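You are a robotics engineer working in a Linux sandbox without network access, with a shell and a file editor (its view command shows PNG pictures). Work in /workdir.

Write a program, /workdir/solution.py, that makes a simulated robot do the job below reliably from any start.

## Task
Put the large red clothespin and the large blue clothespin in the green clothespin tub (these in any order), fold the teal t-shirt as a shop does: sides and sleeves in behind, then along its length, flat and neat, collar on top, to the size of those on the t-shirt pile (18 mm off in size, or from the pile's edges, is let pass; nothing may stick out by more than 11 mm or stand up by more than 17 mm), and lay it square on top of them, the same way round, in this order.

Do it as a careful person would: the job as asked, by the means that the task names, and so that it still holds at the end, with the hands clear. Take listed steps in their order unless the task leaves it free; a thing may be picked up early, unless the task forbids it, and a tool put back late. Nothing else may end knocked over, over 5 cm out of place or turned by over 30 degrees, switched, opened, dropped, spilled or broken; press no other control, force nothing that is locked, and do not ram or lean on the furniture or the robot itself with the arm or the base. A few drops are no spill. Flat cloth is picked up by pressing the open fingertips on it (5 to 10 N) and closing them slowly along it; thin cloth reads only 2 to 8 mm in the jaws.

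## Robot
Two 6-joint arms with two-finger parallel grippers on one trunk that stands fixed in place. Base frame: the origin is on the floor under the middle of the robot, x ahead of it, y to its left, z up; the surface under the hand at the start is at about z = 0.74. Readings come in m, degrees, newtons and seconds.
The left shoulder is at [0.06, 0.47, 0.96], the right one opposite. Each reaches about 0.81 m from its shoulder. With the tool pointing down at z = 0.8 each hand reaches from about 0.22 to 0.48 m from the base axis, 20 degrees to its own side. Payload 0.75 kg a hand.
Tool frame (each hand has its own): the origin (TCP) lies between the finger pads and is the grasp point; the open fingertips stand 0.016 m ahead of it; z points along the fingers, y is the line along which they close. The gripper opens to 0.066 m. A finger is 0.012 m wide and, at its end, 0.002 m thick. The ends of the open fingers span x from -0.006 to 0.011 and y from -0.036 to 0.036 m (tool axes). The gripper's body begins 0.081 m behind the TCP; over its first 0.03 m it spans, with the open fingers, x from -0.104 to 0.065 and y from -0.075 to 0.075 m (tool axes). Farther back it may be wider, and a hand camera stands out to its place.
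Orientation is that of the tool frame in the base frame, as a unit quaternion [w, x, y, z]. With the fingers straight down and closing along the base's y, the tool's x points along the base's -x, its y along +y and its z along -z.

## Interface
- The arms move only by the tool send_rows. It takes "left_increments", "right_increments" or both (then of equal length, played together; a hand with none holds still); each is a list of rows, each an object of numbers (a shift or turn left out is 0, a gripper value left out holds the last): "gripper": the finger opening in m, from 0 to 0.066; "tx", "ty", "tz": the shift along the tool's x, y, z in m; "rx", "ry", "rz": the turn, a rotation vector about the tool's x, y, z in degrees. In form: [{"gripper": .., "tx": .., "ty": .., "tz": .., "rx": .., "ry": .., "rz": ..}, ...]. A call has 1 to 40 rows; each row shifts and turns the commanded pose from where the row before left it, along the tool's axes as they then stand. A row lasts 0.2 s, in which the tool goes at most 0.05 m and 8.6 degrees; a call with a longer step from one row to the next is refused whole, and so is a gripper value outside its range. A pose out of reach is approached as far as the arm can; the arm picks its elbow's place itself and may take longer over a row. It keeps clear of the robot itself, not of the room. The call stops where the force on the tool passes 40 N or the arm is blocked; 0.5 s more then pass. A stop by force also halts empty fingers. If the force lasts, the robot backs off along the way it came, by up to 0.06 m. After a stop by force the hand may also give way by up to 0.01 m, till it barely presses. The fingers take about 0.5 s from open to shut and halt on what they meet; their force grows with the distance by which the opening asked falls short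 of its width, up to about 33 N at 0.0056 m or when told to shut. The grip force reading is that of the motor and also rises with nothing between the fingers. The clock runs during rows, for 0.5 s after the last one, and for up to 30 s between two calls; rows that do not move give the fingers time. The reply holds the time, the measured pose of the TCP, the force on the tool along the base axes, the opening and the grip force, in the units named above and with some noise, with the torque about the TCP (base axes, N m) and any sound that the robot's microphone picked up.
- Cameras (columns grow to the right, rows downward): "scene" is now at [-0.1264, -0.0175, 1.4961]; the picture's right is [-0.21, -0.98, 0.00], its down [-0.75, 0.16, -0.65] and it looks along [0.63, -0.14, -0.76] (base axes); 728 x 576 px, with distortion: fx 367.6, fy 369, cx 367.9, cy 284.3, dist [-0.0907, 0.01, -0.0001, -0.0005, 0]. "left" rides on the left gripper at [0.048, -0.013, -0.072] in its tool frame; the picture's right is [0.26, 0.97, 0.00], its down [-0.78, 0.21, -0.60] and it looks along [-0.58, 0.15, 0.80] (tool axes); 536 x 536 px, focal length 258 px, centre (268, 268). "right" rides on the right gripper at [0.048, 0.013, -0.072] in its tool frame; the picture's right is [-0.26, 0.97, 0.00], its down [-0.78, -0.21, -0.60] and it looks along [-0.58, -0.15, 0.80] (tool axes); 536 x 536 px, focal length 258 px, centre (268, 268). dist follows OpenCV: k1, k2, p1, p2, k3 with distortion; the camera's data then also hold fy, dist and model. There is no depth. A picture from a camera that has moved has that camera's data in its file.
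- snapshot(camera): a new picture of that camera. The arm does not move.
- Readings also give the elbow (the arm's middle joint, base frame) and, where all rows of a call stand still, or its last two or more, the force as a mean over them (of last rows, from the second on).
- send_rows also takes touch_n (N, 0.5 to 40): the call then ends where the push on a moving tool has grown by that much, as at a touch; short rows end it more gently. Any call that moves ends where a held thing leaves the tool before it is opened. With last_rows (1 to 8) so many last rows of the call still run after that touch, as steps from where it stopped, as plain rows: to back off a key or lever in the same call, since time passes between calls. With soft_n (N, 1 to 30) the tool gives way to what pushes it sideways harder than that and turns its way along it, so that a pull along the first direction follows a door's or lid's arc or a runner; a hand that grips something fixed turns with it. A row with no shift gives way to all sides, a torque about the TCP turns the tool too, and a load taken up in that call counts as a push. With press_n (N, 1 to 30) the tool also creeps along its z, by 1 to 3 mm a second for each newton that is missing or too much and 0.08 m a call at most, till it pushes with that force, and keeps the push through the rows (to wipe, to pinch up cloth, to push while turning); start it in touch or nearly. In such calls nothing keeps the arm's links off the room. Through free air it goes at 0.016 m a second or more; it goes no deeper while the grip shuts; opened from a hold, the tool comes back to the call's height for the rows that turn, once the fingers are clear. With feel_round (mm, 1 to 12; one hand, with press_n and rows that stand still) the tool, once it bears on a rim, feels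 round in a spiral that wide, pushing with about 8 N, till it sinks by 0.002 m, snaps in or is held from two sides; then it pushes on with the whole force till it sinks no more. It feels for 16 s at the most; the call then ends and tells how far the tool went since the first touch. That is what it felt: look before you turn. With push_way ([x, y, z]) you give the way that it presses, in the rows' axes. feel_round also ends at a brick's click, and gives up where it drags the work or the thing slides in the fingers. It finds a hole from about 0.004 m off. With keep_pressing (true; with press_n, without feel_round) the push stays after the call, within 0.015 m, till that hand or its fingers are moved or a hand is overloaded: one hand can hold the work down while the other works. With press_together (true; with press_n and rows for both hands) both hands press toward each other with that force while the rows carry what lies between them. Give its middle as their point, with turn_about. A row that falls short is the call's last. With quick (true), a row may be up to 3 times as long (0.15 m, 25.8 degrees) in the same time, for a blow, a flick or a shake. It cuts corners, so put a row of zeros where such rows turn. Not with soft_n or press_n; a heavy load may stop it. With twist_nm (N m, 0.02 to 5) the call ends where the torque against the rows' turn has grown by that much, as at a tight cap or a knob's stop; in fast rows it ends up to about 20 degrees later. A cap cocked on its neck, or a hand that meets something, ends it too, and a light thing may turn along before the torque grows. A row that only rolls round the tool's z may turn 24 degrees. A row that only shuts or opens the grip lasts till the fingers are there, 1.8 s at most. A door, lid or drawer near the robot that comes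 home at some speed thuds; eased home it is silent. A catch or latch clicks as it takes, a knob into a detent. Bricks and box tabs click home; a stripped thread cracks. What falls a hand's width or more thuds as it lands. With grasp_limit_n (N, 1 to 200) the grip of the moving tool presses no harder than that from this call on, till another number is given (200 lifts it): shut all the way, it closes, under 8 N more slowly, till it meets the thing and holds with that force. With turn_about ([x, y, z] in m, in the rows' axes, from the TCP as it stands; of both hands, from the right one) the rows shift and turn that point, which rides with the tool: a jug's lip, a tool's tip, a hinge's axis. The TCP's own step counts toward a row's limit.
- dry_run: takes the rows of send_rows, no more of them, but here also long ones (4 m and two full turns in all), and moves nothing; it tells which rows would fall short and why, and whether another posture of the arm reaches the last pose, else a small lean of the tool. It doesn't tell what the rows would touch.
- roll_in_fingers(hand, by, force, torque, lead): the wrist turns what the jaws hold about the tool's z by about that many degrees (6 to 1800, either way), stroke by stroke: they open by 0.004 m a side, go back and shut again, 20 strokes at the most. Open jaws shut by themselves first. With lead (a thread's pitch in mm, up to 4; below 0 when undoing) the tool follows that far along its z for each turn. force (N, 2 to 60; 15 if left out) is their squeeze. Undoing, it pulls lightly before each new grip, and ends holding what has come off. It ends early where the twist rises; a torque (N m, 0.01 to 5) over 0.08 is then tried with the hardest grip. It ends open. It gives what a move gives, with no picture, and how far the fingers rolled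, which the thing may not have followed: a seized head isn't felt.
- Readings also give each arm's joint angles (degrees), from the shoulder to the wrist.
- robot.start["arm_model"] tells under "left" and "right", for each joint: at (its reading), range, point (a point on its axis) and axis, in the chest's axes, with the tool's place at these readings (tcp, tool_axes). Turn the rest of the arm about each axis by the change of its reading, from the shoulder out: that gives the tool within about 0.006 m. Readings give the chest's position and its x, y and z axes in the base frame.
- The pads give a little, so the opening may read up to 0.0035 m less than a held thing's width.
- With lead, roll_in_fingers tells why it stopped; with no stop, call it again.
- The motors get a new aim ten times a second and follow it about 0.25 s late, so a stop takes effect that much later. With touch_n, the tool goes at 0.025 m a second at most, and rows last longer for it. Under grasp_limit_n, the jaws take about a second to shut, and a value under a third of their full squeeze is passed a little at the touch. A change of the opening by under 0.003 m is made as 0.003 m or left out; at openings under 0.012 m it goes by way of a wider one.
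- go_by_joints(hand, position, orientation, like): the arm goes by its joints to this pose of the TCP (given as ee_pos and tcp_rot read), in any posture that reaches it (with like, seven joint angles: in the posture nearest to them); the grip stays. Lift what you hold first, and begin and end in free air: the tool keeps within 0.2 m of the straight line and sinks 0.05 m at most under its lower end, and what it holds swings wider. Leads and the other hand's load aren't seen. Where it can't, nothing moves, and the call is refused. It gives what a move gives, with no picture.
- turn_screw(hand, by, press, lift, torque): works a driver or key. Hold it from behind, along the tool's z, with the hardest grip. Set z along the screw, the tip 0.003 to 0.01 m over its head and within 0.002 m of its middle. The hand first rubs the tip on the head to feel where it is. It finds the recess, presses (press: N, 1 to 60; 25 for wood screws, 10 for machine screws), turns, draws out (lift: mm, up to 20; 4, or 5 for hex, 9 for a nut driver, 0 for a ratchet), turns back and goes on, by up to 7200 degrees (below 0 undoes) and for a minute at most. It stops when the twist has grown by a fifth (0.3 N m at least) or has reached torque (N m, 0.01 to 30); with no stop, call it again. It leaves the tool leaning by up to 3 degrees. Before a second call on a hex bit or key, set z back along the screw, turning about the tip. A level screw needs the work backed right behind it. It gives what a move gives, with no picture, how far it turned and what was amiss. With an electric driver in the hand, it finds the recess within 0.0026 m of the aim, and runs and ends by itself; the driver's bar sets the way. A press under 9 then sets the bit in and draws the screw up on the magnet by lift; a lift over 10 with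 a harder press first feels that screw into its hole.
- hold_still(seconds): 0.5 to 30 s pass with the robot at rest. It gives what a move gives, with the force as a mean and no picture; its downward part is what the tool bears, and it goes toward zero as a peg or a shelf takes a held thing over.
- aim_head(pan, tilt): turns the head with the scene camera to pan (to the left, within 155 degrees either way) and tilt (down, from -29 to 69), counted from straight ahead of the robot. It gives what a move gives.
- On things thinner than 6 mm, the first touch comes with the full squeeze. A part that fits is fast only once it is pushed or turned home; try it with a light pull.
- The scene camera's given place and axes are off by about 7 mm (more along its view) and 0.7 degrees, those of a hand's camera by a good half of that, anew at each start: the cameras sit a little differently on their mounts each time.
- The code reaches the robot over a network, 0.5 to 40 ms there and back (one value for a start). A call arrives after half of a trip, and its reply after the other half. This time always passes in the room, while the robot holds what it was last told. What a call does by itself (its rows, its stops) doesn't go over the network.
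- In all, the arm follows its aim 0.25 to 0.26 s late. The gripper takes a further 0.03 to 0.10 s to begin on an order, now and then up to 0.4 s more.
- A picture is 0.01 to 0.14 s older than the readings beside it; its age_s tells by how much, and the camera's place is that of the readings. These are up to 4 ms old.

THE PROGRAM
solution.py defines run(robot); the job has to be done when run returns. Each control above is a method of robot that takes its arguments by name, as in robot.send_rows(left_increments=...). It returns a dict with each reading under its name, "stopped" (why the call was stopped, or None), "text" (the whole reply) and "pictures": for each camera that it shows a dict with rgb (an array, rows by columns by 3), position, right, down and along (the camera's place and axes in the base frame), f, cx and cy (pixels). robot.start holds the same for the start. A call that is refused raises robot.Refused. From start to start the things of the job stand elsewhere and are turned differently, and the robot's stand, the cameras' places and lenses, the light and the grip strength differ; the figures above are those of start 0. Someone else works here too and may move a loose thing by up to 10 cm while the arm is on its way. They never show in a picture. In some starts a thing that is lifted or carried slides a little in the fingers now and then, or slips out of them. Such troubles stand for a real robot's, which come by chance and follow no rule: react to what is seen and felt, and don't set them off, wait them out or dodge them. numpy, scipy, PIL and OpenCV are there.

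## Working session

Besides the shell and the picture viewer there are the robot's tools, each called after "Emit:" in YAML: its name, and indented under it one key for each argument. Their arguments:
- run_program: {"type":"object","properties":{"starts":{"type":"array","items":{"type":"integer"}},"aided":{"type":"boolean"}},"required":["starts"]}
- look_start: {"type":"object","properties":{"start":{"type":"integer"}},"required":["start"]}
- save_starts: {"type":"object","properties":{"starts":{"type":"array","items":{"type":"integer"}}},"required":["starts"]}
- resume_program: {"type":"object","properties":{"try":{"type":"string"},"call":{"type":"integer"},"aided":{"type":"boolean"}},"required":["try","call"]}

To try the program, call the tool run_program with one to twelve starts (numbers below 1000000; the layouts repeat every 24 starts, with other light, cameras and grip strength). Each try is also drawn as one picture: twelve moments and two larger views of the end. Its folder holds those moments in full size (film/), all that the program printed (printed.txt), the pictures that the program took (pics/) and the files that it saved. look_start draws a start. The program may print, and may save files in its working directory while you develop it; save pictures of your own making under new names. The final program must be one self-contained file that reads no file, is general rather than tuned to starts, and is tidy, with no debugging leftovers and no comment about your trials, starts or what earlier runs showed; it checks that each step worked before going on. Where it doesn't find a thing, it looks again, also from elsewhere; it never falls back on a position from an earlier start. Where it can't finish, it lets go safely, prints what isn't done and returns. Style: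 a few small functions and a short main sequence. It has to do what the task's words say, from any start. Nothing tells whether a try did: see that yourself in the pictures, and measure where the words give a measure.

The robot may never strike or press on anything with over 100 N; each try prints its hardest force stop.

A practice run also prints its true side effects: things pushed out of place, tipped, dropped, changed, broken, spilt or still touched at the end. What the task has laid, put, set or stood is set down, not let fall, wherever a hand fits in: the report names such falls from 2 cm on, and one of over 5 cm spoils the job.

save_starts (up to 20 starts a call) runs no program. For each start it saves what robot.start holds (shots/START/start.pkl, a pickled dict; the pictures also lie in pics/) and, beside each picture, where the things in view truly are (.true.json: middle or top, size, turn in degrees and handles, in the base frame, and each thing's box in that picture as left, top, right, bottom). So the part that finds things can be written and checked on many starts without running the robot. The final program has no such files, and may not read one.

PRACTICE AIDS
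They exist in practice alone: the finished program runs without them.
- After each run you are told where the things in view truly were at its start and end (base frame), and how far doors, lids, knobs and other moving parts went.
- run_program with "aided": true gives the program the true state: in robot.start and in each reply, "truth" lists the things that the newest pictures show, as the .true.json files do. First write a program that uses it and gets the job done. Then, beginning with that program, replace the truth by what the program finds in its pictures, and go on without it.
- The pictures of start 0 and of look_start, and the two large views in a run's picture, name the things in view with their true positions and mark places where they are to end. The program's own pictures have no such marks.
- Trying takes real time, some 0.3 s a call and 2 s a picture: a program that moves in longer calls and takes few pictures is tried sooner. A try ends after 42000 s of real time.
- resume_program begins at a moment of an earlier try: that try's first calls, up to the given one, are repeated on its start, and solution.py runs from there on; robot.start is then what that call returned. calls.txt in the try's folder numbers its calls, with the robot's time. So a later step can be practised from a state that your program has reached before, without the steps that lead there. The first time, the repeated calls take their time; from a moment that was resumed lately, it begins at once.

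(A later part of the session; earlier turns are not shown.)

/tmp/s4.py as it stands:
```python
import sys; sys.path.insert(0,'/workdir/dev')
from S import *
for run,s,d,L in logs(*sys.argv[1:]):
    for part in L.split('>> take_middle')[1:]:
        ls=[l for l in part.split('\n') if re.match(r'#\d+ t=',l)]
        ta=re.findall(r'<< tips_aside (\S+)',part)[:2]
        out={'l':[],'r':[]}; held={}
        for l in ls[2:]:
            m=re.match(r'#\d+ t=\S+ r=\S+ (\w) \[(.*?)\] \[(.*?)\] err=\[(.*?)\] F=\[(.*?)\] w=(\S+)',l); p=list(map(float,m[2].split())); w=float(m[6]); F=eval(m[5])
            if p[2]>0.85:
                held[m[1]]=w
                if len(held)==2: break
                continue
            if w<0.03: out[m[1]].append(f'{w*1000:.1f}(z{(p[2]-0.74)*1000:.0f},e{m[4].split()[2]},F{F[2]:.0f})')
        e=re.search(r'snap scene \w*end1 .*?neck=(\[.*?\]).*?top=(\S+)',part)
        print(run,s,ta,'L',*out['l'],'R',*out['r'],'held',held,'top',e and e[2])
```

```bash
cd /workdir; cat src/a_geometry.py src/b_sight.py
```

```text
"""Puts the clothespins in their tub, then spreads the t-shirt, folds it and lays it on the pile.

A pose is [x, y, z, yaw, lean along x, lean along y], in m and degrees; with no lean the fingers point down.
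A shirt's frame has its origin in the middle of the hem, u toward the collar and v across.
"""
import re
from contextlib import suppress

import cv2
import numpy as np
from scipy.spatial import cKDTree
from scipy.spatial.transform import Rotation as Rot

TABLE, PILE_TOP = 0.74, 0.781
BODY_WIDTH, SHIRT_LENGTH = 0.345, 0.485
PILE_LENGTH, PILE_WIDTH = 0.244, 0.215
# The shirt with its sides folded in: its width and direction, and how far apart and open the hands take it.
STRIP_WIDTH, STRIP_ANGLE, GRIP_SPAN, BITE = 0.197, -80, 0.1, 0.06
FAR_FOLD = 0.091
HANDS = ('left', 'right')
SIDE = {'left': 1, 'right': -1}
OTHER = {'left': 'right', 'right': 'left'}
SHOULDER = {h: np.array([0.06, 0.47 * s, 0.96]) for h, s in SIDE.items()}
DOWN = Rot.from_matrix(np.diag([-1.0, 1.0, -1.0]))
UP = np.array([0.0, 0.0, 1.0])
FINGERTIPS, GRIPPER_CORNER = np.array([0.002, 0.0, 0.016]), np.array([-0.104, 0.0, -0.081])
# Lowest hue, highest hue and least saturation.
COLOURS = {'red': (-15, 12, 0.3), 'orange': (14, 27, 0.42), 'green': (110, 155, 0.33),
           'teal': (162, 203, 0.22), 'blue': (212, 240, 0.33)}
# Length, width, foot and top of the rigid things, by their colour.
THINGS = {'red': (0.084, 0.018, 0.745, 0.753), 'blue': (0.084, 0.018, 0.745, 0.753),
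          'green': (0.124, 0.094, 0.744, 0.778)}
CELL = 0.002
GRID = np.stack(np.meshgrid(np.arange(0.1, 1.0, CELL), np.arange(-1.0, 0.75, CELL), [0.0], indexing='ij'), -1)[:, :, 0]


class Miss(Exception):
    """A step did not work."""


def need(condition, what):
    if not condition:
        raise Miss(what)


# ---------------------------------------------------------------- geometry

def unit(angle):
    return np.array([np.cos(np.radians(angle)), np.sin(np.radians(angle)), 0.0])


def heading(vector):
    return np.degrees(np.arctan2(vector[1], vector[0]))


def near_angle(angle, to, period=180.0):
    return to + (angle - to + period / 2) % period - period / 2


def at(point, z):
    return np.array([point[0], point[1], z], float)


def apart(p, q):
    return np.hypot(p[0] - q[0], p[1] - q[1])


def radial(hand, point):
    return heading(at(point, 0) - SHOULDER[hand])


def rot(pose):
    return Rot.from_rotvec([pose[5], -pose[4], 0], degrees=True) * Rot.from_euler('z', pose[3], degrees=True) * DOWN


def pose_at(point, yaw, lean=0.0, toward=0.0):
    return np.array([*point, yaw, *(lean * unit(toward))[:2]], float)


def pose_from(hand, point, turn):
    z = turn.apply(UP)
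    pose = pose_at(point, 0, np.degrees(np.arccos(np.clip(-z[2], -1, 1))), heading(z))
    pose[3] = near_angle(-np.degrees((rot(pose).inv() * turn).as_rotvec()[2]), radial(hand, point), 360)
    return pose


def shifted(pose, by):
    return pose + np.array([*by, 0, 0, 0])


def tips(pose):
    return pose[:3] + rot(pose).apply(FINGERTIPS)


def tips_over(pose, point):
    return shifted(pose, at(point, 0) - at(tips(pose), 0))


def landed(pose, opening, z):
    """The pose at the height at which its lowest fingertip is at z."""
    corners = rot(pose).apply([[x, y * opening / 2, 0.016] for x in (-0.006, 0.011) for y in (-1, 1)])
    return shifted(pose, UP * (z - corners[:, 2].min() - pose[2]))


def strain(hand, pose):
    """Above zero where the wrist is out of reach or the upper arm would lie too low."""
    wrist = pose[:3] - rot(pose).apply(UP * 0.2) - SHOULDER[hand]
    far = np.linalg.norm(wrist)
    upper_arm = np.arcsin(wrist[2] / far) + np.arccos(min((far ** 2 + 0.0035) / (0.6116 * far), 1))
    return max(far - 0.588, (np.radians(11) - upper_arm) * 0.05)


def moved(hand, pose, by=(0, 0, 0), toward=None):
    """The shifted pose, leaning as much more as its reach takes."""
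    pose = shifted(pose, by)
    degree = pose_at([0, 0, 0], 0, 1, radial(hand, pose) if toward is None else toward)
    while strain(hand, pose) > max(0, strain(hand, pose + degree)):
        pose = pose + degree
    return pose


def reach(hand, point, yaw=None, lean=0.0, toward=None):
    toward = radial(hand, point) if toward is None else toward
    return moved(hand, pose_at(point, radial(hand, point) if yaw is None else yaw, lean, toward), toward=toward)


def pair(middle, span, angle, z, yaws=None, lean=0):
    """Both hands on a level line that points from the right one to the left one at this angle."""
    return {h: reach(h, at(at(middle, 0) + unit(angle) * s * span / 2, z), yaws and yaws[h], lean)
            for h, s in SIDE.items()}


def straddling(hand, point, angle, out, pitch, cost):
    """The fingertips on a point, closing along angle and leaning out and back, as nearly as the wrist allows."""
    give = np.stack(np.meshgrid(np.arange(-30, 73, 3), np.arange(-39, 55, 3), np.arange(-20, 21, 5)), -1).reshape(-1, 3)
    tries = give[np.argsort(np.linalg.norm(give * cost, axis=1))] + [out, pitch, angle]
    yaw = -90 * SIDE[hand]
    for some in np.split(tries, [30, 600]):
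        turns = Rot.from_euler('xyz', some * [-SIDE[hand], -1, 1], degrees=True) * rot(pose_at(point, yaw))
        wrist = point - turns.apply(UP * 0.216) - SHOULDER[hand]
        far, way = np.linalg.norm(wrist, axis=1), np.arctan2(wrist[:, 1], wrist[:, 0])
        slope = np.arcsin(wrist[:, 2] / far) - np.arccos(np.minimum((far ** 2 - 0.0035) / (0.6 * far), 1))
        forearm = Rot.from_euler('ZY', np.c_[way, -np.pi / 2 - slope]) * DOWN
        roll, bend, twist = (forearm.inv() * turns).as_euler('ZYZ', degrees=True).T
        fits = (far < 0.588) & (turns.apply(UP)[:, 2] < -0.1) & (abs(roll) < 105)
        fits &= (bend * np.cos(np.radians(roll)) > 12) | (bend > 42)
        fits &= abs(near_angle(-twist, angle + yaw - np.degrees(way), 360)) < 166
        for i in np.flatnonzero(fits):
            pose = pose_from(hand, point - turns[i].apply(FINGERTIPS), turns[i])
            if strain(hand, pose) <= 0:
                return pose
    return straddling(hand, point - unit(radial(hand, point)) * 0.004, angle, out, pitch, cost)


# ---------------------------------------------------------------- pictures

def white_of(rgb):
    least = rgb.min(2)
    return np.median(rgb[least >= np.percentile(least, 95)], axis=0).astype(np.float32)


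def project(pic, points):
    rays = np.asarray(points, float) - pic['position']
    depth = np.maximum(rays @ pic['along'], 1e-3)
    x, y = rays @ pic['right'] / depth, rays @ pic['down'] / depth
    k1, k2, p1, p2, k3 = pic.get('dist', np.zeros(5))
    r2 = np.minimum(x * x + y * y, 4.0)
    gain = 1 + r2 * (k1 + r2 * (k2 + r2 * k3))
    x, y = x * gain + 2 * p1 * x * y + p2 * (r2 + 2 * x * x), y * gain + 2 * p2 * x * y + p1 * (r2 + 2 * y * y)
    return np.stack([pic['cx'] + pic['f'] * x, pic['cy'] + pic.get('fy', pic['f']) * y], -1)


def view_of(pic, points):
    """The white-balanced colours that the picture shows at a grid of points."""
    pixels = project(pic, points).astype(np.float32)
    return cv2.remap(pic['rgb'].astype(np.float32) / pic['white'], pixels[..., 0], pixels[..., 1], cv2.INTER_LINEAR)


def square(half, step):
    steps = np.arange(-half, half + 1) * step
    return np.stack(np.meshgrid(steps, steps, [0.0], indexing='ij'), -1)[:, :, 0]


def signs(pic, points, colour):
    """1 where the points have this colour, -1 where they show the bare table and 0 where something else is seen."""
    low, high, least = COLOURS[colour]
    hue, sat, val = cv2.split(cv2.cvtColor(cv2.GaussianBlur(view_of(pic, points), (0, 0), 0.8), cv2.COLOR_RGB2HSV))
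    coloured = ((hue - low) % 360 < high - low) & (sat > least) & (val > 0.08)
    return np.where(coloured, 1, -1 * ((val > 0.3) & (sat <= least))).astype(np.float32)


def table_edges(pic):
    """The x of the table's front edge and the y of its left edge."""
    view = view_of(pic, GRID + UP * TABLE)
    white = (view.min(2) > 0.6) & (view.min(2) > 0.8 * view.max(2))
    front = np.argmax(white[:, abs(GRID[0, :, 1] + 0.1) < 0.4].mean(1) > 0.3)
    left = np.flatnonzero(white[front + 10:front + 200].mean(0) > 0.3).max(initial=0)
    return GRID[front, 0, 0], GRID[0, left, 1]


def footprint(pic, colour, points):
    """The signs of a rigid thing's colour, with its gaps filled and its height taken out."""
    _, width, *heights = THINGS[colour]
    brush = cv2.getStructuringElement(cv2.MORPH_ELLIPSE, (2 * int(width / 4 / CELL) + 1,) * 2)
    layers = [signs(pic, points + UP * z, colour) for z in heights]
    return np.minimum(*(np.where(cv2.morphologyEx(layer.clip(0), cv2.MORPH_CLOSE, brush), 1, layer) for layer in layers))


def beyond(cells, colour, yaw):
    """How far the cells lie outside a rigid thing that stands in their middle."""
    length, width = THINGS[colour][:2]
    return np.maximum(abs(cells @ unit(yaw)) - length / 2, abs(cells @ unit(yaw + 90)) - width / 2)


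def locate(pic, colour, points, least=0.4):
    """Middle and yaw of the rigid thing of this colour, or None: a rectangle is fitted to what is seen of it."""
    seen = footprint(pic, colour, points)

    def fit(yaw):
        out = beyond(square(45, CELL), colour, yaw)
        inside, around = (np.float32(band / band.sum()) for band in (abs(out + 0.006) < 0.006, abs(out - 0.006) < 0.006))
        score = cv2.filter2D(seen, -1, inside - around) * (cv2.filter2D(seen.clip(0), -1, inside) > 0.15)
        return score.max() / 2, yaw, score.argmax()

    rough = max(map(fit, range(-90, 90, 12)))[1]
    score, yaw, cell = max(map(fit, range(rough - 8, rough + 9, 2)))
    return (points.reshape(-1, 3)[cell], yaw) if score > least else None


def in_tub(pic, tub, colour):
    cells = square(50, CELL)
    return (signs(pic, at(tub[0], 0.756) + cells, colour)[beyond(cells, 'green', tub[1]) < -0.004] > 0).sum() > 50


def offset(scene, close, point, colour):
    """How far from its place in the scene picture a hand's camera finds what lies round this point."""
    wide, narrow = signs(scene, point + square(65, 0.001), colour), signs(close, point + square(40, 0.001), colour)
    weight = np.exp(-(square(40, 1) ** 2).sum(2) / 1250).astype(np.float32)
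    score = cv2.matchTemplate(cv2.GaussianBlur(wide, (0, 0), 2), narrow * weight, cv2.TM_CCORR)
    score /= (abs(narrow) * weight).sum() + 1
    best = (score - 1e-4 * (square(25, 1) ** 2).sum(2)).argmax()
    return -square(25, 0.001).reshape(-1, 3)[best] * (score.flat[best] > 0.7)


def mount_error(pic, pose, opening):
    """How far a hand's camera sits from its given place, told from where it sees the open fingertips."""
    rgb = cv2.GaussianBlur(pic['rgb'].astype(np.float32), (0, 0), 1.0) / white_of(pic['rgb'])
    dark = ((rgb.max(2) < 0.36) & (np.ptp(rgb, axis=2) < 0.06)).astype(np.uint8)
    labels = cv2.connectedComponents(cv2.morphologyEx(dark, cv2.MORPH_OPEN, np.ones((3, 3))))[1]
    rows, columns = np.nonzero(np.isin(labels, labels[400][labels[400] > 0]))
    if not len(rows):
        return np.zeros(3)
    terms, shifts = [], []
    for side in (-1, 1):
        end = pose[:3] + rot(pose).apply([0.0066, side * (opening / 2 + 0.0011), 0.016])
        pixel = project(pic, end)
        score = np.where(np.hypot(columns - pixel[0], rows - pixel[1]) < 35, -rows - side * 0.6 * columns, -1e4)
        apex = score > score.max() - 1.5
        terms += [[-pic['f'], 0, pixel[0] - pic['cx']], [0, -pic['f'], pixel[1] - pic['cy']]]
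        shifts += list(([columns[apex].mean(), rows[apex].mean()] - pixel) * ((end - pic['position']) @ pic['along']))
    error, misfit = np.linalg.lstsq(terms, shifts, rcond=None)[:2]
    return error if misfit[0] < 0.16 else np.zeros(3)


def tips_aside(pic, middle, angle, opening):
    """How far along this angle from their given middle a camera sees the two dark stalks of open fingertips."""
    cells = square(60, 0.001)[38:103]
    light = np.minimum(view_of(pic, middle + cells[..., :1] * UP + cells[..., 1:2] * unit(angle)).max(2), 0.4)
    stalks = (np.minimum(light[:, :-10], light[:, 10:]) - light[:, 5:-5]).clip(0).sum(0, keepdims=True)
    stalks, gap = cv2.GaussianBlur(stalks, (0, 0), 2)[0], round(opening * 1000) + 2
    score = stalks[:-gap] + stalks[gap:]
    return (score.argmax() - (len(score) - 1) / 2) / 1000


# ---------------------------------------------------------------- the shirt's outline

def cloth(pic, z=TABLE + 0.004, colour='teal', points=GRID):
    """The outline of the largest cloth of this colour, taken to lie at this height."""
    mask = (signs(pic, points + UP * z, colour) > 0).astype(np.uint8)
    line = max(cv2.findContours(mask, cv2.RETR_EXTERNAL, cv2.CHAIN_APPROX_NONE)[0], key=cv2.contourArea, default=[])
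    need(len(line) > 100, f'the {colour} t-shirt is not seen')
    return points[line[:, 0, 1], line[:, 0, 0]]


def box(outline):
    """Middle and yaw of the rectangle round a folded shirt whose collar points away from the robot."""
    middle, _, angle = cv2.minAreaRect(outline[:, :2].astype(np.float32))
    return at(middle, 0), near_angle(angle, 0, 90)


def area(outline):
    return cv2.contourArea(outline[:, :2].astype(np.float32))


def tip(outline, angle, depth=0.01):
    along = outline @ unit(angle)
    return outline[along > along.max() - depth].mean(0)


def inward(point, outline, by):
    way = outline.mean(0) - point
    return point + way / np.linalg.norm(way, axis=-1, keepdims=True) * by


def ends(outline, origin, angle, aside):
    """Where a line along this angle, so far to the left of the origin, enters and leaves the outline."""
    off = abs((outline - origin) @ unit(angle + 90) - aside)
    along = (outline[off < off.min() + 0.005] - origin) @ unit(angle)
    return along.min(), along.max()


def hem_angle(outline):
    """The direction from hem to collar and how badly the outline's end there fits an open hem."""
    tree = cKDTree(outline)
    shape = np.array([(0, v) for v in np.linspace(-1, 1, 11)] + [(u, v) for u in np.linspace(0.03, 0.15, 5) for v in (-1, 1)])

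    def misfit(angle):
        u, v = unit(angle), unit(angle + 90)
        start = np.percentile(outline @ u, 5)
        across = outline[outline @ u < start + 0.1] @ v
        origin = u * start + v * (across.max() + across.min()) / 2
        return tree.query(origin + shape[:, :1] * u + shape[:, 1:] * v * 0.168)[0].mean()

    angle = min(range(-270, 90, 3), key=misfit)
    return angle, misfit(angle)


def side_line(outline, angle, side, low=0.04, high=0.19):
    """The hem end and the direction of the shirt's left (1) or right (-1) edge, as seen from the hem."""
    limits = angle - 9, angle + 9
    for _ in range(3):
        u, v = outline @ unit(angle), outline @ unit(angle + 90)
        start = np.percentile(u, 6)
        band = (u > start + low) & (u < start + high)
        need(band.any(), 'the t-shirt has no straight edge')
        band &= side * (v - (v[band].max() + v[band].min()) / 2) > 0
        angle = np.clip(angle + np.degrees(np.polyfit(u[band], v[band], 1)[0]), *limits)
    return unit(angle) * np.percentile(outline @ unit(angle), 6) + unit(angle + 90) * np.median(outline[band] @ unit(angle + 90)), angle


def collar(outline, origin, angle):
    """The middle between the collar's two points, or None where they do not stand out."""
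    u, v = unit(angle), unit(angle + 90)
    end = outline[(outline - origin) @ u > SHIRT_LENGTH - 0.045]
    for aside in (0, -0.018, 0.018):
        sides = [end[abs((end - origin) @ v - aside - s * 0.055) < 0.03] for s in (1, -1)]
        if all(map(len, sides)):
            a, b = (tip(side, angle, 0.003) for side in sides)
            middle = (a + b) / 2
            notch = (middle - origin) @ u - ends(outline, origin, angle, (middle - origin) @ v)[1]
            if 0.085 < apart(a, b) < 0.13 and notch > 0.005 and abs((a - b) @ u) < 0.025:
                return middle


def front_rib(pic, neck, angle):
    """How much darker than the chest the arc is on which the collar's rib lies on the front."""
    arc = np.radians(np.linspace(-55, 55, 23))[:, None]
    radii = np.r_[np.linspace(-0.013, -0.003, 6), np.linspace(0.004, 0.018, 6)]

    def contrast(depth, aside):
        u, v = -(depth + radii) * np.cos(arc), aside + (0.064 + radii) * np.sin(arc)
        grey = view_of(pic, at(neck, TABLE + 0.005) + u[..., None] * unit(angle) + v[..., None] * unit(angle + 90))[..., 1]
        return np.median(1 - grey[:, :6].mean(1) / grey[:, 6:].mean(1))

    return max(contrast(depth, aside) for depth in np.arange(0.066, 0.086, 0.003) for aside in (-0.005, 0, 0.005))
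```

```bash
cd /workdir; cat src/c_arms.py; cat dev/hooks.py; cat dev/x.py; cat dev/b.sh
```

```text
# ---------------------------------------------------------------- the arms

def leg(poses, opening=None, step=0.045, rows=1):
    """A straight move of hands to their poses; hands that are only named stay where they are."""
    return poses if isinstance(poses, dict) else dict.fromkeys(poses), opening, step, rows


def rows_needed(start, goal, step):
    way = np.linspace(start, goal, 5)
    turn = 4 * max(np.degrees((rot(a).inv() * rot(b)).magnitude()) for a, b in zip(way, way[1:]))
    return int(np.ceil(max(np.linalg.norm((goal - start)[:3]) / step, turn / 8)))


def row(start, goal):
    back = rot(start).inv()
    numbers = *back.apply((goal - start)[:3]), *(back * rot(goal)).as_rotvec(degrees=True)
    return dict(zip(('tx', 'ty', 'tz', 'rx', 'ry', 'rz'), map(float, numbers)))


class Arms:
    """The robot, with the poses that it was last told and what is known of its cameras' errors."""

    def __init__(self, robot):
        self.robot, self.reading, self.errors = robot, robot.start, []
        self.aim = {h: self.pose(h) for h in HANDS}
        pictures = robot.start['pictures']
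        self.white = {camera: white_of(pic['rgb']) for camera, pic in pictures.items()}
        self.mount = {h: mount_error(pictures[h], self.pose(h), self.width(h)) for h in HANDS}

    def pose(self, hand):
        turn = Rot.from_quat(np.roll(self.reading[hand + '_tcp_rot'], -1))
        return pose_from(hand, self.reading[hand + '_ee_pos'], turn)

    def width(self, hand):
        return min(self.reading[hand + '_grip_width'], 0.066)

    def holds(self, hand):
        return 0.0008 < self.width(hand) < 0.02

    def look(self, camera='scene'):
        pic = {**self.robot.snapshot(camera=camera)['pictures'][camera], 'camera': camera, 'white': self.white[camera]}
        if camera == 'scene':
            error = np.median(self.errors[-7:] or [np.zeros(3)], axis=0)
        else:
            error = self.mount[camera] @ [pic['right'], pic['down'], pic['along']]
        return {**pic, 'error': error, 'position': pic['position'] + error}

    def learn(self, pic, off):
        """Notes that a hand found a thing so far from where the picture showed it."""
        if pic['camera'] == 'scene' and np.linalg.norm(off) < 0.035:
            self.errors.append(pic['error'] + off)

    def play(self, *legs):
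        """Plays the legs one after the other; a leg that is out of reach is followed as far as it goes."""
        rows = {h: [] for h in HANDS if any(h in poses for poses, *_ in legs)}
        widths, ends_at = {h: self.width(h) for h in rows}, [0]
        for poses, opening, step, count in legs:
            goals = {h: self.aim[h] if poses.get(h) is None else poses[h] for h in rows}
            count = max(count, *(rows_needed(self.aim[h], goals[h], step) for h in rows))
            for h in rows:
                way = np.linspace(self.aim[h], goals[h], count + 1)
                rows[h] += map(row, way, way[1:])
                if h in poses and opening is not None and abs(opening - widths[h]) > 0.001:
                    for one, width in zip(rows[h][-count:], np.linspace(widths[h], opening, count + 1)[1:]):
                        one['gripper'] = widths[h] = float(width)
            self.aim.update(goals)
            ends_at.append(ends_at[-1] + count)
        for first in range(0, ends_at[-1], 40):
            try:
                self.reading = self.robot.send_rows(**{h + '_increments': rows[h][first:first + 40] for h in rows})
            except self.robot.Refused as refusal:
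                self.reading = {**self.reading, 'stopped': f'refused: {refusal}'}
            short = re.search(r'out of reach.*?row (\d+)', self.reading['text'])
            if short or self.reading['stopped']:
                self.aim.update({h: self.pose(h) for h in rows})
                need(not self.reading['stopped'], self.reading['stopped'])
                played = np.searchsorted(ends_at, first + int(short[1]))
                return self.play(leg(list(legs[played - 1][0]), legs[played - 1][1]), *legs[played:])


def raised(poses, by):
    return {h: moved(h, pose, UP * by) for h, pose in poses.items()}


def park(arms, hands=HANDS):
    arms.play(leg(raised({h: arms.aim[h] for h in hands}, 0.07)),
              leg({h: pose_at([0.33, 0.5 * SIDE[h], 1.0], 0) for h in hands}))


def let_go(arms, opening=0.035, hands=HANDS):
    arms.play(leg({h: shifted(arms.aim[h], UP * 0.003) for h in hands}, opening, rows=2))
    park(arms, hands)


def dangle(arms, hand, *way):
    """Leads the cloth that hangs from one hand through these points."""
    yaw = near_angle(arms.aim[hand][3], -40 * SIDE[hand], 360)
    arms.play(*(leg({hand: reach(hand, point, yaw, 20)}, rows=2) for point in way))


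def lower_in_heap(arms, hand):
    y = 0.14 + 0.04 * SIDE[hand]
    dangle(arms, hand, [0.44, 0.05, 1.0], [0.45, y, 1.25], [0.45, y, 1.25], [0.45, y, 0.8])


def put_down(arms):
    """After a miss: lowers whatever is still held, lets go and clears the view."""
    holding = [h for h in HANDS if arms.holds(h)]
    with suppress(Miss):
        if len(holding) == 1 and arms.aim[holding[0]][2] > 0.87:
            let_go(arms, hands=[OTHER[holding[0]]])
            lower_in_heap(arms, holding[0])
        if holding:
            arms.play(leg({h: moved(h, arms.aim[h], UP * min(0, 0.765 - arms.aim[h][2])) for h in holding}, step=0.02))
    with suppress(Miss):
        let_go(arms)


def attempt(arms, tries, step, *args):
    for tries_left in reversed(range(tries)):
        try:
            return step(arms, *args)
        except Miss:
            put_down(arms)
            if not tries_left:
                raise


# ---------------------------------------------------------------- clothespins and tub

def find(arms, colour, site):
    """A picture that shows a rigid thing, and its place; the hands' cameras help where the head's does not see it."""
    for camera in ('scene', *HANDS):
        if camera in HANDS:
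            arms.play(leg({camera: reach(camera, [0.42, 0.22 * SIDE[camera], 1.05], 0)}))
        pic = arms.look(camera)
        if camera in HANDS:
            park(arms, [camera])
        place = locate(pic, colour, GRID[:, GRID[0, :, 1] < site.left])
        if place:
            return pic, place
    raise Miss(f'nothing {colour} is seen')


def take(arms, pose, lift, thinnest):
    poses = {'left': shifted(pose, at(arms.aim['left'] - arms.pose('left'), 0) * 0.5)}
    arms.play(leg(raised(poses, 0.03)), leg(poses, step=0.015), leg(['left'], 0.0), leg(raised(poses, lift), step=0.03))
    need(thinnest < arms.width('left') < 0.022, 'the grip is empty')


def take_pin(arms, site, colour):
    """Comes down on a clothespin, looking at it again from two heights, and lifts it."""
    def on_pin(middle, yaw):
        return reach('left', at(middle, 0.757), near_angle(yaw, radial('left', middle)))

    pic, seen = find(arms, colour, site)
    pin = seen
    for height in (0.09, 0.035):
        poses = {'left': on_pin(*pin)}
        arms.play(leg(raised(poses, 0.09), 0.045), leg(raised(poses, height)))
        pin = locate(arms.look('left'), colour, pin[0] + square(90, CELL))
        need(pin, f'the {colour} clothespin is not where it was seen')
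    arms.learn(pic, pin[0] - seen[0])
    take(arms, on_pin(*pin), 0.075, 0.01)


def over_tub(arms, site, tub, pose_for, opening=None):
    """Brings the left hand over the tub and follows it if it has been moved meanwhile."""
    arms.play(leg(raised({'left': pose_for(*tub)}, 0.07), opening))
    for _ in range(4):
        before, tub = tub, locate(arms.look(), 'green', tub[0] + square(100, CELL), 0.3)
        if tub is None:
            arms.play(leg({'left': reach('left', [0.32, site.left - 0.08, 0.85])}))
            tub = find(arms, 'green', site)[1]
        arms.play(leg(raised({'left': pose_for(*tub)}, 0.07)))
        if apart(before[0], tub[0]) < 0.025 and abs(near_angle(before[1] - tub[1], 0)) < 15:
            return tub
    raise Miss('the tub is not where it was seen')


def stow_pin(arms, site, colour, aside):
    def in_lane(middle, yaw):
        yaw = near_angle(yaw, radial('left', middle))
        pose = reach('left', at(middle + unit(yaw + 90) * aside, 0.759), yaw)
        return moved('left', pose, at(pose[4:], 0) * 0.0002)

    pic, tub = find(arms, 'green', site)
    if in_tub(pic, tub, colour):
        return
    take_pin(arms, site, colour)
    tub = over_tub(arms, site, tub, in_lane)
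    need(arms.holds('left'), f'the {colour} clothespin slipped out')
    poses = {'left': shifted(in_lane(*tub), at(arms.aim['left'] - arms.pose('left'), 0) * 0.5)}
    arms.play(leg(raised(poses, 0.06)), leg(poses, step=0.02), leg(['left'], rows=3), leg(['left'], 0.025, rows=2),
              leg(raised(poses, 0.09)))
    need(in_tub(arms.look('left'), tub, colour), f'the {colour} clothespin is not in the tub')
    park(arms, ['left'])


def carry_tub(arms, site, goal):
    """Carries the tub by its nearer long wall, just clear of the table."""
    def on_wall(middle, yaw):
        way = radial('left', (middle + goal) / 2)
        wall = middle - unit(near_angle(yaw + 90, way)) * 0.048
        pose = moved('left', reach('left', at(wall, 0.777), near_angle(yaw, way)), goal - middle)
        return shifted(pose, middle - goal)

    tub = over_tub(arms, site, find(arms, 'green', site)[1], on_wall, 0.05)
    take(arms, on_wall(*tub), 0.015, 0.0008)
    poses = {'left': shifted(on_wall(*tub), goal - tub[0])}
    arms.play(leg(raised(poses, 0.015), step=0.03), leg(poses))
    let_go(arms, hands=['left'])
    need(apart(find(arms, 'green', site)[1][0], goal) < 0.035, 'the tub is not where it should be')

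# ================================================================ development hooks
import sys, time
LAYOUT = {(0.553, 0.215): 0, (0.531, 0.215): 1, (0.615, 0.159): 2, (0.46, 0.087): 3, (0.554, 0.218): 4, (0.544, 0.256): 5, (0.586, 0.096): 6, (0.534, 0.153): 7, (0.541, 0.194): 8, (0.449, 0.037): 9, (0.465, 0.265): 10, (0.522, 0.044): 11, (0.604, 0.17): 12, (0.545, 0.276): 13, (0.592, 0.271): 14, (0.564, 0.336): 15, (0.532, 0.129): 16, (0.576, 0.312): 17, (0.461, 0.0): 18, (0.631, 0.127): 19, (0.571, 0.119): 20, (0.639, 0.137): 21, (0.577, 0.123): 22, (0.463, 0.253): 23}
DEV = type('Dev', (), dict(n=0, t0=time.time(), truth=None, tags={}, arms=None, layout=None, pile={}))

def log(*a):
    with open('log.txt', 'a') as f: f.write(' '.join(str(np.round(x, 3)) if isinstance(x, (np.ndarray, float)) else str(x) for x in a) + '\n')

class Spy:
    def __init__(s, robot): s.robot, s.start, s.Refused = robot, robot.start, robot.Refused
    def __getattr__(s, name):
        def call(**kw):
            r = getattr(s.robot, name)(**kw); DEV.n += 1
            for t in r.get('truth', []):
                if 'teal' in t['name']: DEV.truth = t
                if 'folded' in t['name']: DEV.pile[t['name'].split()[1]] = t
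            if name == 'send_rows':
                A = DEV.arms; A.reading = r
                for h in HANDS:
                    if h + '_increments' in kw:
                        p = A.pose(h)
                        log(f"#{DEV.n} t={r['t']} r={time.time()-DEV.t0:.0f} {h[0]} {np.round(p[:3],3)} {np.round(p[3:]).astype(int)} err={np.round((p-A.aim[h])[:3]*1000).astype(int)} F={r[h+'_wrist_force']} w={A.width(h)}")
                x = ' | '.join(l for l in r['text'].split('\n') if not l.startswith(('left_', 'right_', 'chest', 'head', 'stops so far', 'left joints', 'right joints', 't:')))
                if x: log('   !!', x[:220])
            return r
        return call

_look, _init = Arms.look, Arms.__init__
def _new_init(s, robot):
    DEV.arms = s; _init(s, robot)
def _new_look(s, camera='scene', tag=None):
    pic = _look(s, camera)
    if tag is None:
        f = sys._getframe(1)
        while f.f_code.co_name in ('hover', 'pinch', 'wrapped', '<genexpr>'): f = f.f_back
        name = f.f_code.co_name.replace('_', '') + ('' if camera == 'scene' else camera[0].upper())
        DEV.tags[name] = DEV.tags.get(name, -1) + 1; tag = f'{name}{DEV.tags[name]}'
    t = DEV.truth
    log(f"#{DEV.n} snap {camera} {tag}", *([f"own={t['own_corners']} neck={t['neck']} open={t['lies_open']} top={t['top_z']}", t.get('corners') if tag.startswith('end') else ''] if t and camera == 'scene' else []), pic['error'] if camera == 'scene' else '')
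    if camera == 'scene' and DEV.pile and not tag.startswith(('find', 'overtub', 'layout', 'spread', 'take', 'foldsides')):
        log('   PILE', tag, {k: [b for a, b in v.items() if a not in ('name', 'box', 'size')] for k, v in DEV.pile.items()})
    np.savez_compressed(f'tag_{tag}.npz', **{k: np.array(v) for k, v in pic.items() if k in ('white', 'rgb', 'position', 'right', 'down', 'along', 'f', 'fy', 'cx', 'cy', 'dist')})
    return pic
Arms.look, Arms.__init__ = _new_look, _new_init

def brief(x):
    if isinstance(x, np.ndarray): return np.round(x, 3).tolist() if x.size < 7 else '[..]'
    if isinstance(x, (float, np.floating)): return round(float(x), 3)
    if isinstance(x, dict): return 'pic' if 'rgb' in x else {k: brief(v) for k, v in x.items()}
    if isinstance(x, (tuple, list)): return [brief(v) for v in x]
    if isinstance(x, Arms): return 'A'
    if isinstance(x, Site): return 'S'
    if hasattr(x, '__name__'): return x.__name__
    return brief(vars(x)) if hasattr(x, '__dict__') else x

def trace(name, enter=True):
    f = globals()[name]
    def wrapped(*a, **k):
        if enter: log('>>', name, brief(a[1:]))
        try: r = f(*a, **k)
        except Miss as m:
            log('MISS', name, m); raise
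        if r is not None or not enter: log('<<', name, brief(r))
        return r
    wrapped.__name__ = name; globals()[name] = wrapped

def start_tracing():
    for n in 'stow_pin carry_tub spread turn_over lay_by_hem draw_left lay_by_side fold_sides take_middle lay_on_pile push_pile put_down pinch pull_off put_pile_back'.split(): trace(n)
    for n in 'locate in_tub offset hem_angle fold_lines front_rib box strip_of table_edges tips_aside'.split(): trace(n, False)

_run = run
def run(robot):
    T = {t['name']: t for t in robot.start.get('truth', [])}
    if 'peg tub' in T: DEV.layout = LAYOUT.get(tuple(T['peg tub']['top'][:2]))
    if 'experiment' in globals(): experiment()
    start_tracing()
    _run(Spy(robot))

def experiment():
    global attempt, leave_fold, edges, check_edges, drape, fold_onto_pile, next_move, to_go
    _edges, _leave, _attempt, _drape, _fold, _next, _to_go = edges, leave_fold, attempt, drape, fold_onto_pile, next_move, to_go
    DEV.round = DEV.drape = -1; DEV.moves = 0
    def edges(*a):
        e = _edges(*a); log('   edges', sys._getframe(1).f_code.co_name, (e * 1000).astype(int).tolist()); return e
    def packet(arms, pile, tag):
        o = cloth(arms.look('scene', tag), PILE_TOP + 0.014)
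        e = _edges(o, pile[0], pile[1], (-0.1, -0.05, 0, 0.05, 0.085)); f = _edges(o, pile[0], pile[1] - 90, (-0.08, -0.055, 0, 0.055, 0.08))
        log('PACKET', tag, 'R', (e[:, 0] * 1000).astype(int), 'L', (e[:, 1] * 1000).astype(int), 'near', (f[:, 0] * 1000).astype(int), 'far', (f[:, 1] * 1000).astype(int))
    def hands(arms, tag):
        log('HANDS', tag, {h: [np.round(arms.aim[h], 4).tolist(), np.round(arms.pose(h), 4).tolist(), arms.width(h)] for h in HANDS})
    def to_go(arms, hand, *pile):
        r = _to_go(arms, hand, *pile); log('TOGO', hand, round(r * 1000)); return r
    def drape(arms, hang, pile):
        DEV.drape += 1; _drape(arms, hang, pile); log('DRAPE', DEV.drape, brief(hang), brief(pile)); hands(arms, f'd{DEV.drape}')
    def leave_fold(arms):
        pile = sys._getframe(1).f_locals['pile']
        packet(arms, pile, 'pulled'); hands(arms, 'pulled'); [to_go(arms, h, *pile) for h in HANDS]; _leave(arms); packet(arms, pile, 'end0')
    def check_edges(arms, *pile):
        packet(arms, pile, 'end1'); c, yaw = pile
        with suppress(Miss):
            arms.play(leg({'right': pose_at(at(c - unit(yaw + 90) * 0.0, 0.93), yaw + 90, -30, yaw + 90)}, 0.066)); arms.look('right', 'topR'); park(arms, ['right'])
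    def next_move(*a):
        DEV.moves += 1; need(DEV.moves < 9, 'move cap'); m = _next(*a)
        if m is None and DEV.moves == 4 and DEV.layout in (0, 6): return lay_by_side, hem_angle(a[1])[0], 1
        return m
#!/bin/sh
cd /workdir && python3 dev/mk.py src/a_geometry.py src/b_sight.py src/c_arms.py src/d_shirt.py dev/hooks.py "$@" && python3 -c "import solution"
```

```bash
cd /workdir; cat dev/pk.py; cat dev/S.py; python3 /tmp/s4.py 029 030; COLS=6 RES=0.0011 python3 dev/pk.py 030 44,45,20,13 drapeevenly0,drapeevenly1,drapeevenly2,drapeevenly3,pulled,end0
```

```text
"""pk.py run starts tags: packets in the pile's frame (last seen pile pose before the lay)"""
import sys,re; sys.path.insert(0,'/workdir/dev')
from view import *
import types
S=types.ModuleType('S'); exec(''.join(open(f'/workdir/src/{f}.py').read() for f in ('a_geometry','b_sight')),S.__dict__)
run=sys.argv[1]; starts=sys.argv[2].split(','); tags=sys.argv[3].split(','); res=float(os.environ.get('RES',0.0014)); half=int(0.165/res)
if starts==['all']: starts=sorted([d.split('start')[-1] for d in glob.glob(f'/workdir/runs/{run}_start*')],key=int)
ims=[]
for s in starts:
    d=f'/workdir/runs/{run}_start{s}'; log=open(d+'/log.txt').read()
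    if '>> lay_on_pile' not in log: continue
    for t in tags:
        p=tagged(d,t); im=np.zeros((2*half+1,2*half+1,3),np.uint8)
        if p is not None:
            i=log.index(f'snap scene {t} '); c,yaw=eval(re.findall(r'<< box (.*)',log[:i])[-1]); m=re.search(r'top=(\S+)',log[i:log.index('\n',i)])
            g=S.square(half,res); pts=S.at(c,0.795)-g[...,:1]*S.unit(yaw)-g[...,1:2]*S.unit(yaw+90)
            im=np.clip(S.view_of(p,pts)*250,0,255).astype(np.uint8)[:,:,::-1].copy()
            a,b=int(0.122/res),int(0.1075/res)
            for y in (-a,a): im[half+y,half-b:half+b:4]=(255,0,255)
            for x in (-b,b): im[half-a:half+a:4,half+x]=(255,0,255)
            cv2.putText(im,f'{s} {t} {m and m[1]}',(2,13),0,0.45,(0,0,200),1,cv2.LINE_AA)
        ims.append(im)
cols=int(os.environ.get('COLS',0)) or len(tags)
while len(ims)%cols: ims.append(np.zeros_like(ims[0]))
cv2.imwrite('/tmp/m.png',np.vstack([np.hstack(ims[k:k+cols]) for k in range(0,len(ims),cols)]))
import sys,re,glob,os,types; sys.path.insert(0,'/workdir/dev')
from view import *
def source(d='src'):
    S=types.ModuleType('S'); exec(''.join(open(f'/workdir/{d}/{f}.py').read() for f in ('a_geometry','b_sight','c_arms','d_shirt')),S.__dict__); return S
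S=source()
def starts(run): return sorted([int(d.split('start')[-1]) for d in glob.glob(f'/workdir/runs/{run}_start*')])
def logs(*runs):
    for run in runs:
        for s in starts(run):
            d=f'/workdir/runs/{run}_start{s}'
            if os.path.exists(d+'/log.txt'): yield run,s,d,open(d+'/log.txt').read()
def sheet(ims,cols,name='/tmp/m.png'):
    ims=list(ims)
    while len(ims)%cols: ims.append(np.zeros_like(ims[0]))
    cv2.imwrite(name,np.vstack([np.hstack(ims[k:k+cols]) for k in range(0,len(ims),cols)]))
029 6 ['-0.008', '0.006'] L 7.6(z22,e19,F14) R 5.3(z25,e16,F10) 6.8(z25,e21,F10) held {'l': 0.0068, 'r': 0.0065} top 0.812
029 26 ['-0.004', '0.0'] L 6.8(z18,e13,F13) R 7.2(z27,e19,F8) held {'l': 0.0065, 'r': 0.0068} top 0.812
029 31 ['-0.007', '0.003'] L 6.2(z20,e16,F14) R 3.9(z21,e15,F7) 4.1(z21,e21,F10) 4.1(z21,e28,F13) held {'l': 0.0048, 'r': 0.0039} top 0.812
029 32 ['-0.008', '0.005'] L 7.8(z25,e23,F16) R 6.1(z25,e17,F10) held {'l': 0.0065, 'r': 0.0054} top 0.812
029 33 ['0.001', '0.001'] L 7.3(z23,e18,F14) R 4.0(z18,e9,F8) 8.8(z18,e15,F9) held {'l': 0.0066, 'r': 0.0068} top 0.812
029 35 ['0.012', '-0.008'] L 5.9(z31,e27,F19) R 4.1(z18,e10,F8) 4.8(z18,e16,F8) 10.0(z18,e23,F13) held {'l': 0.0056, 'r': 0.0048} top 0.815
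029 36 ['0.006', '-0.003'] L 7.2(z18,e11,F12) R 10.1(z18,e14,F7) held {'l': 0.0064, 'r': 0.0055} top 0.814
029 41 ['-0.008', '0.011'] L 8.4(z20,e11,F11) R 5.9(z20,e14,F8) held {'l': 0.0067, 'r': 0.0051} top 0.813
029 42 ['-0.003', '0.001'] L 6.8(z24,e18,F14) R 5.7(z23,e16,F9) held {'l': 0.0061, 'r': 0.0053} top 0.816
029 44 ['0.006', '-0.007'] L 6.7(z23,e17,F14) R 3.6(z20,e12,F8) 9.9(z20,e18,F11) held {'l': 0.0055, 'r': 0.0061} top 0.828
029 45 ['0.009', '-0.003'] L 6.6(z23,e20,F15) R 6.5(z21,e13,F8) held {'l': 0.006, 'r': 0.006} top 0.826
029 46 ['0.009', '-0.01'] L 6.6(z23,e19,F15) R 2.2(z21,e14,F8) 6.6(z22,e20,F10) held {'l': 0.0055, 'r': 0.0062} top 0.815
030 4 ['0.017', '-0.014'] L 7.8(z25,e24,F16) R 3.5(z16,e10,F4) 6.9(z16,e16,F7) held {'l': 0.007, 'r': 0.0064} top 0.816
030 6 ['-0.007', '0.006'] L 4.9(z20,e17,F13) 4.6(z20,e23,F16) 4.6(z20,e30,F21) R 7.6(z27,e18,F8) held {'l': 0.0034, 'r': 0.0068} top 0.821
030 7 ['-0.004', '0.004'] L 6.5(z20,e13,F10) R 7.6(z21,e15,F10) held {'l': 0.0059, 'r': 0.0035} top 0.812
030 13 ['0.006', '-0.013'] L 7.6(z24,e16,F14) R 2.5(z22,e18,F9) 6.3(z23,e24,F11) held {'l': 0.0065, 'r': 0.0038} top 0.813
030 17 ['-0.007', '0.012'] L 7.7(z20,e16,F14) R 5.0(z21,e16,F8) held {'l': 0.0062, 'r': 0.004} top 0.815
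030 20 ['0.006', '-0.006'] L 6.2(z23,e20,F14) R 7.0(z20,e11,F7) held {'l': 0.0051, 'r': 0.0027} top 0.811
030 22 ['0.012', '-0.015'] L 8.1(z21,e22,F15) R 3.9(z18,e12,F5) 5.9(z18,e18,F9) held {'l': 0.0042, 'r': 0.005} top 0.812
030 35 ['0.01', '-0.007'] L 8.1(z31,e24,F18) R 5.9(z18,e10,F6) held {'l': 0.007, 'r': 0.0052} top 0.811
030 44 ['0.007', '-0.007'] L 6.1(z23,e17,F14) R 4.4(z19,e11,F7) 5.1(z20,e18,F9) held {'l': 0.0051, 'r': 0.0042} top 0.812
030 45 ['0.007', '-0.001'] L 6.0(z23,e19,F12) R 0.0(z21,e14,F10) 3.7(z21,e20,F11) 4.1(z21,e27,F13) held {'l': 0.0058, 'r': 0.0037} top 0.815
030 46 ['0.01', '-0.012'] L 6.2(z22,e21,F16) R 3.5(z19,e11,F8) 6.2(z19,e18,F10) held {'l': 0.0057, 'r': 0.0048} top 0.81
```

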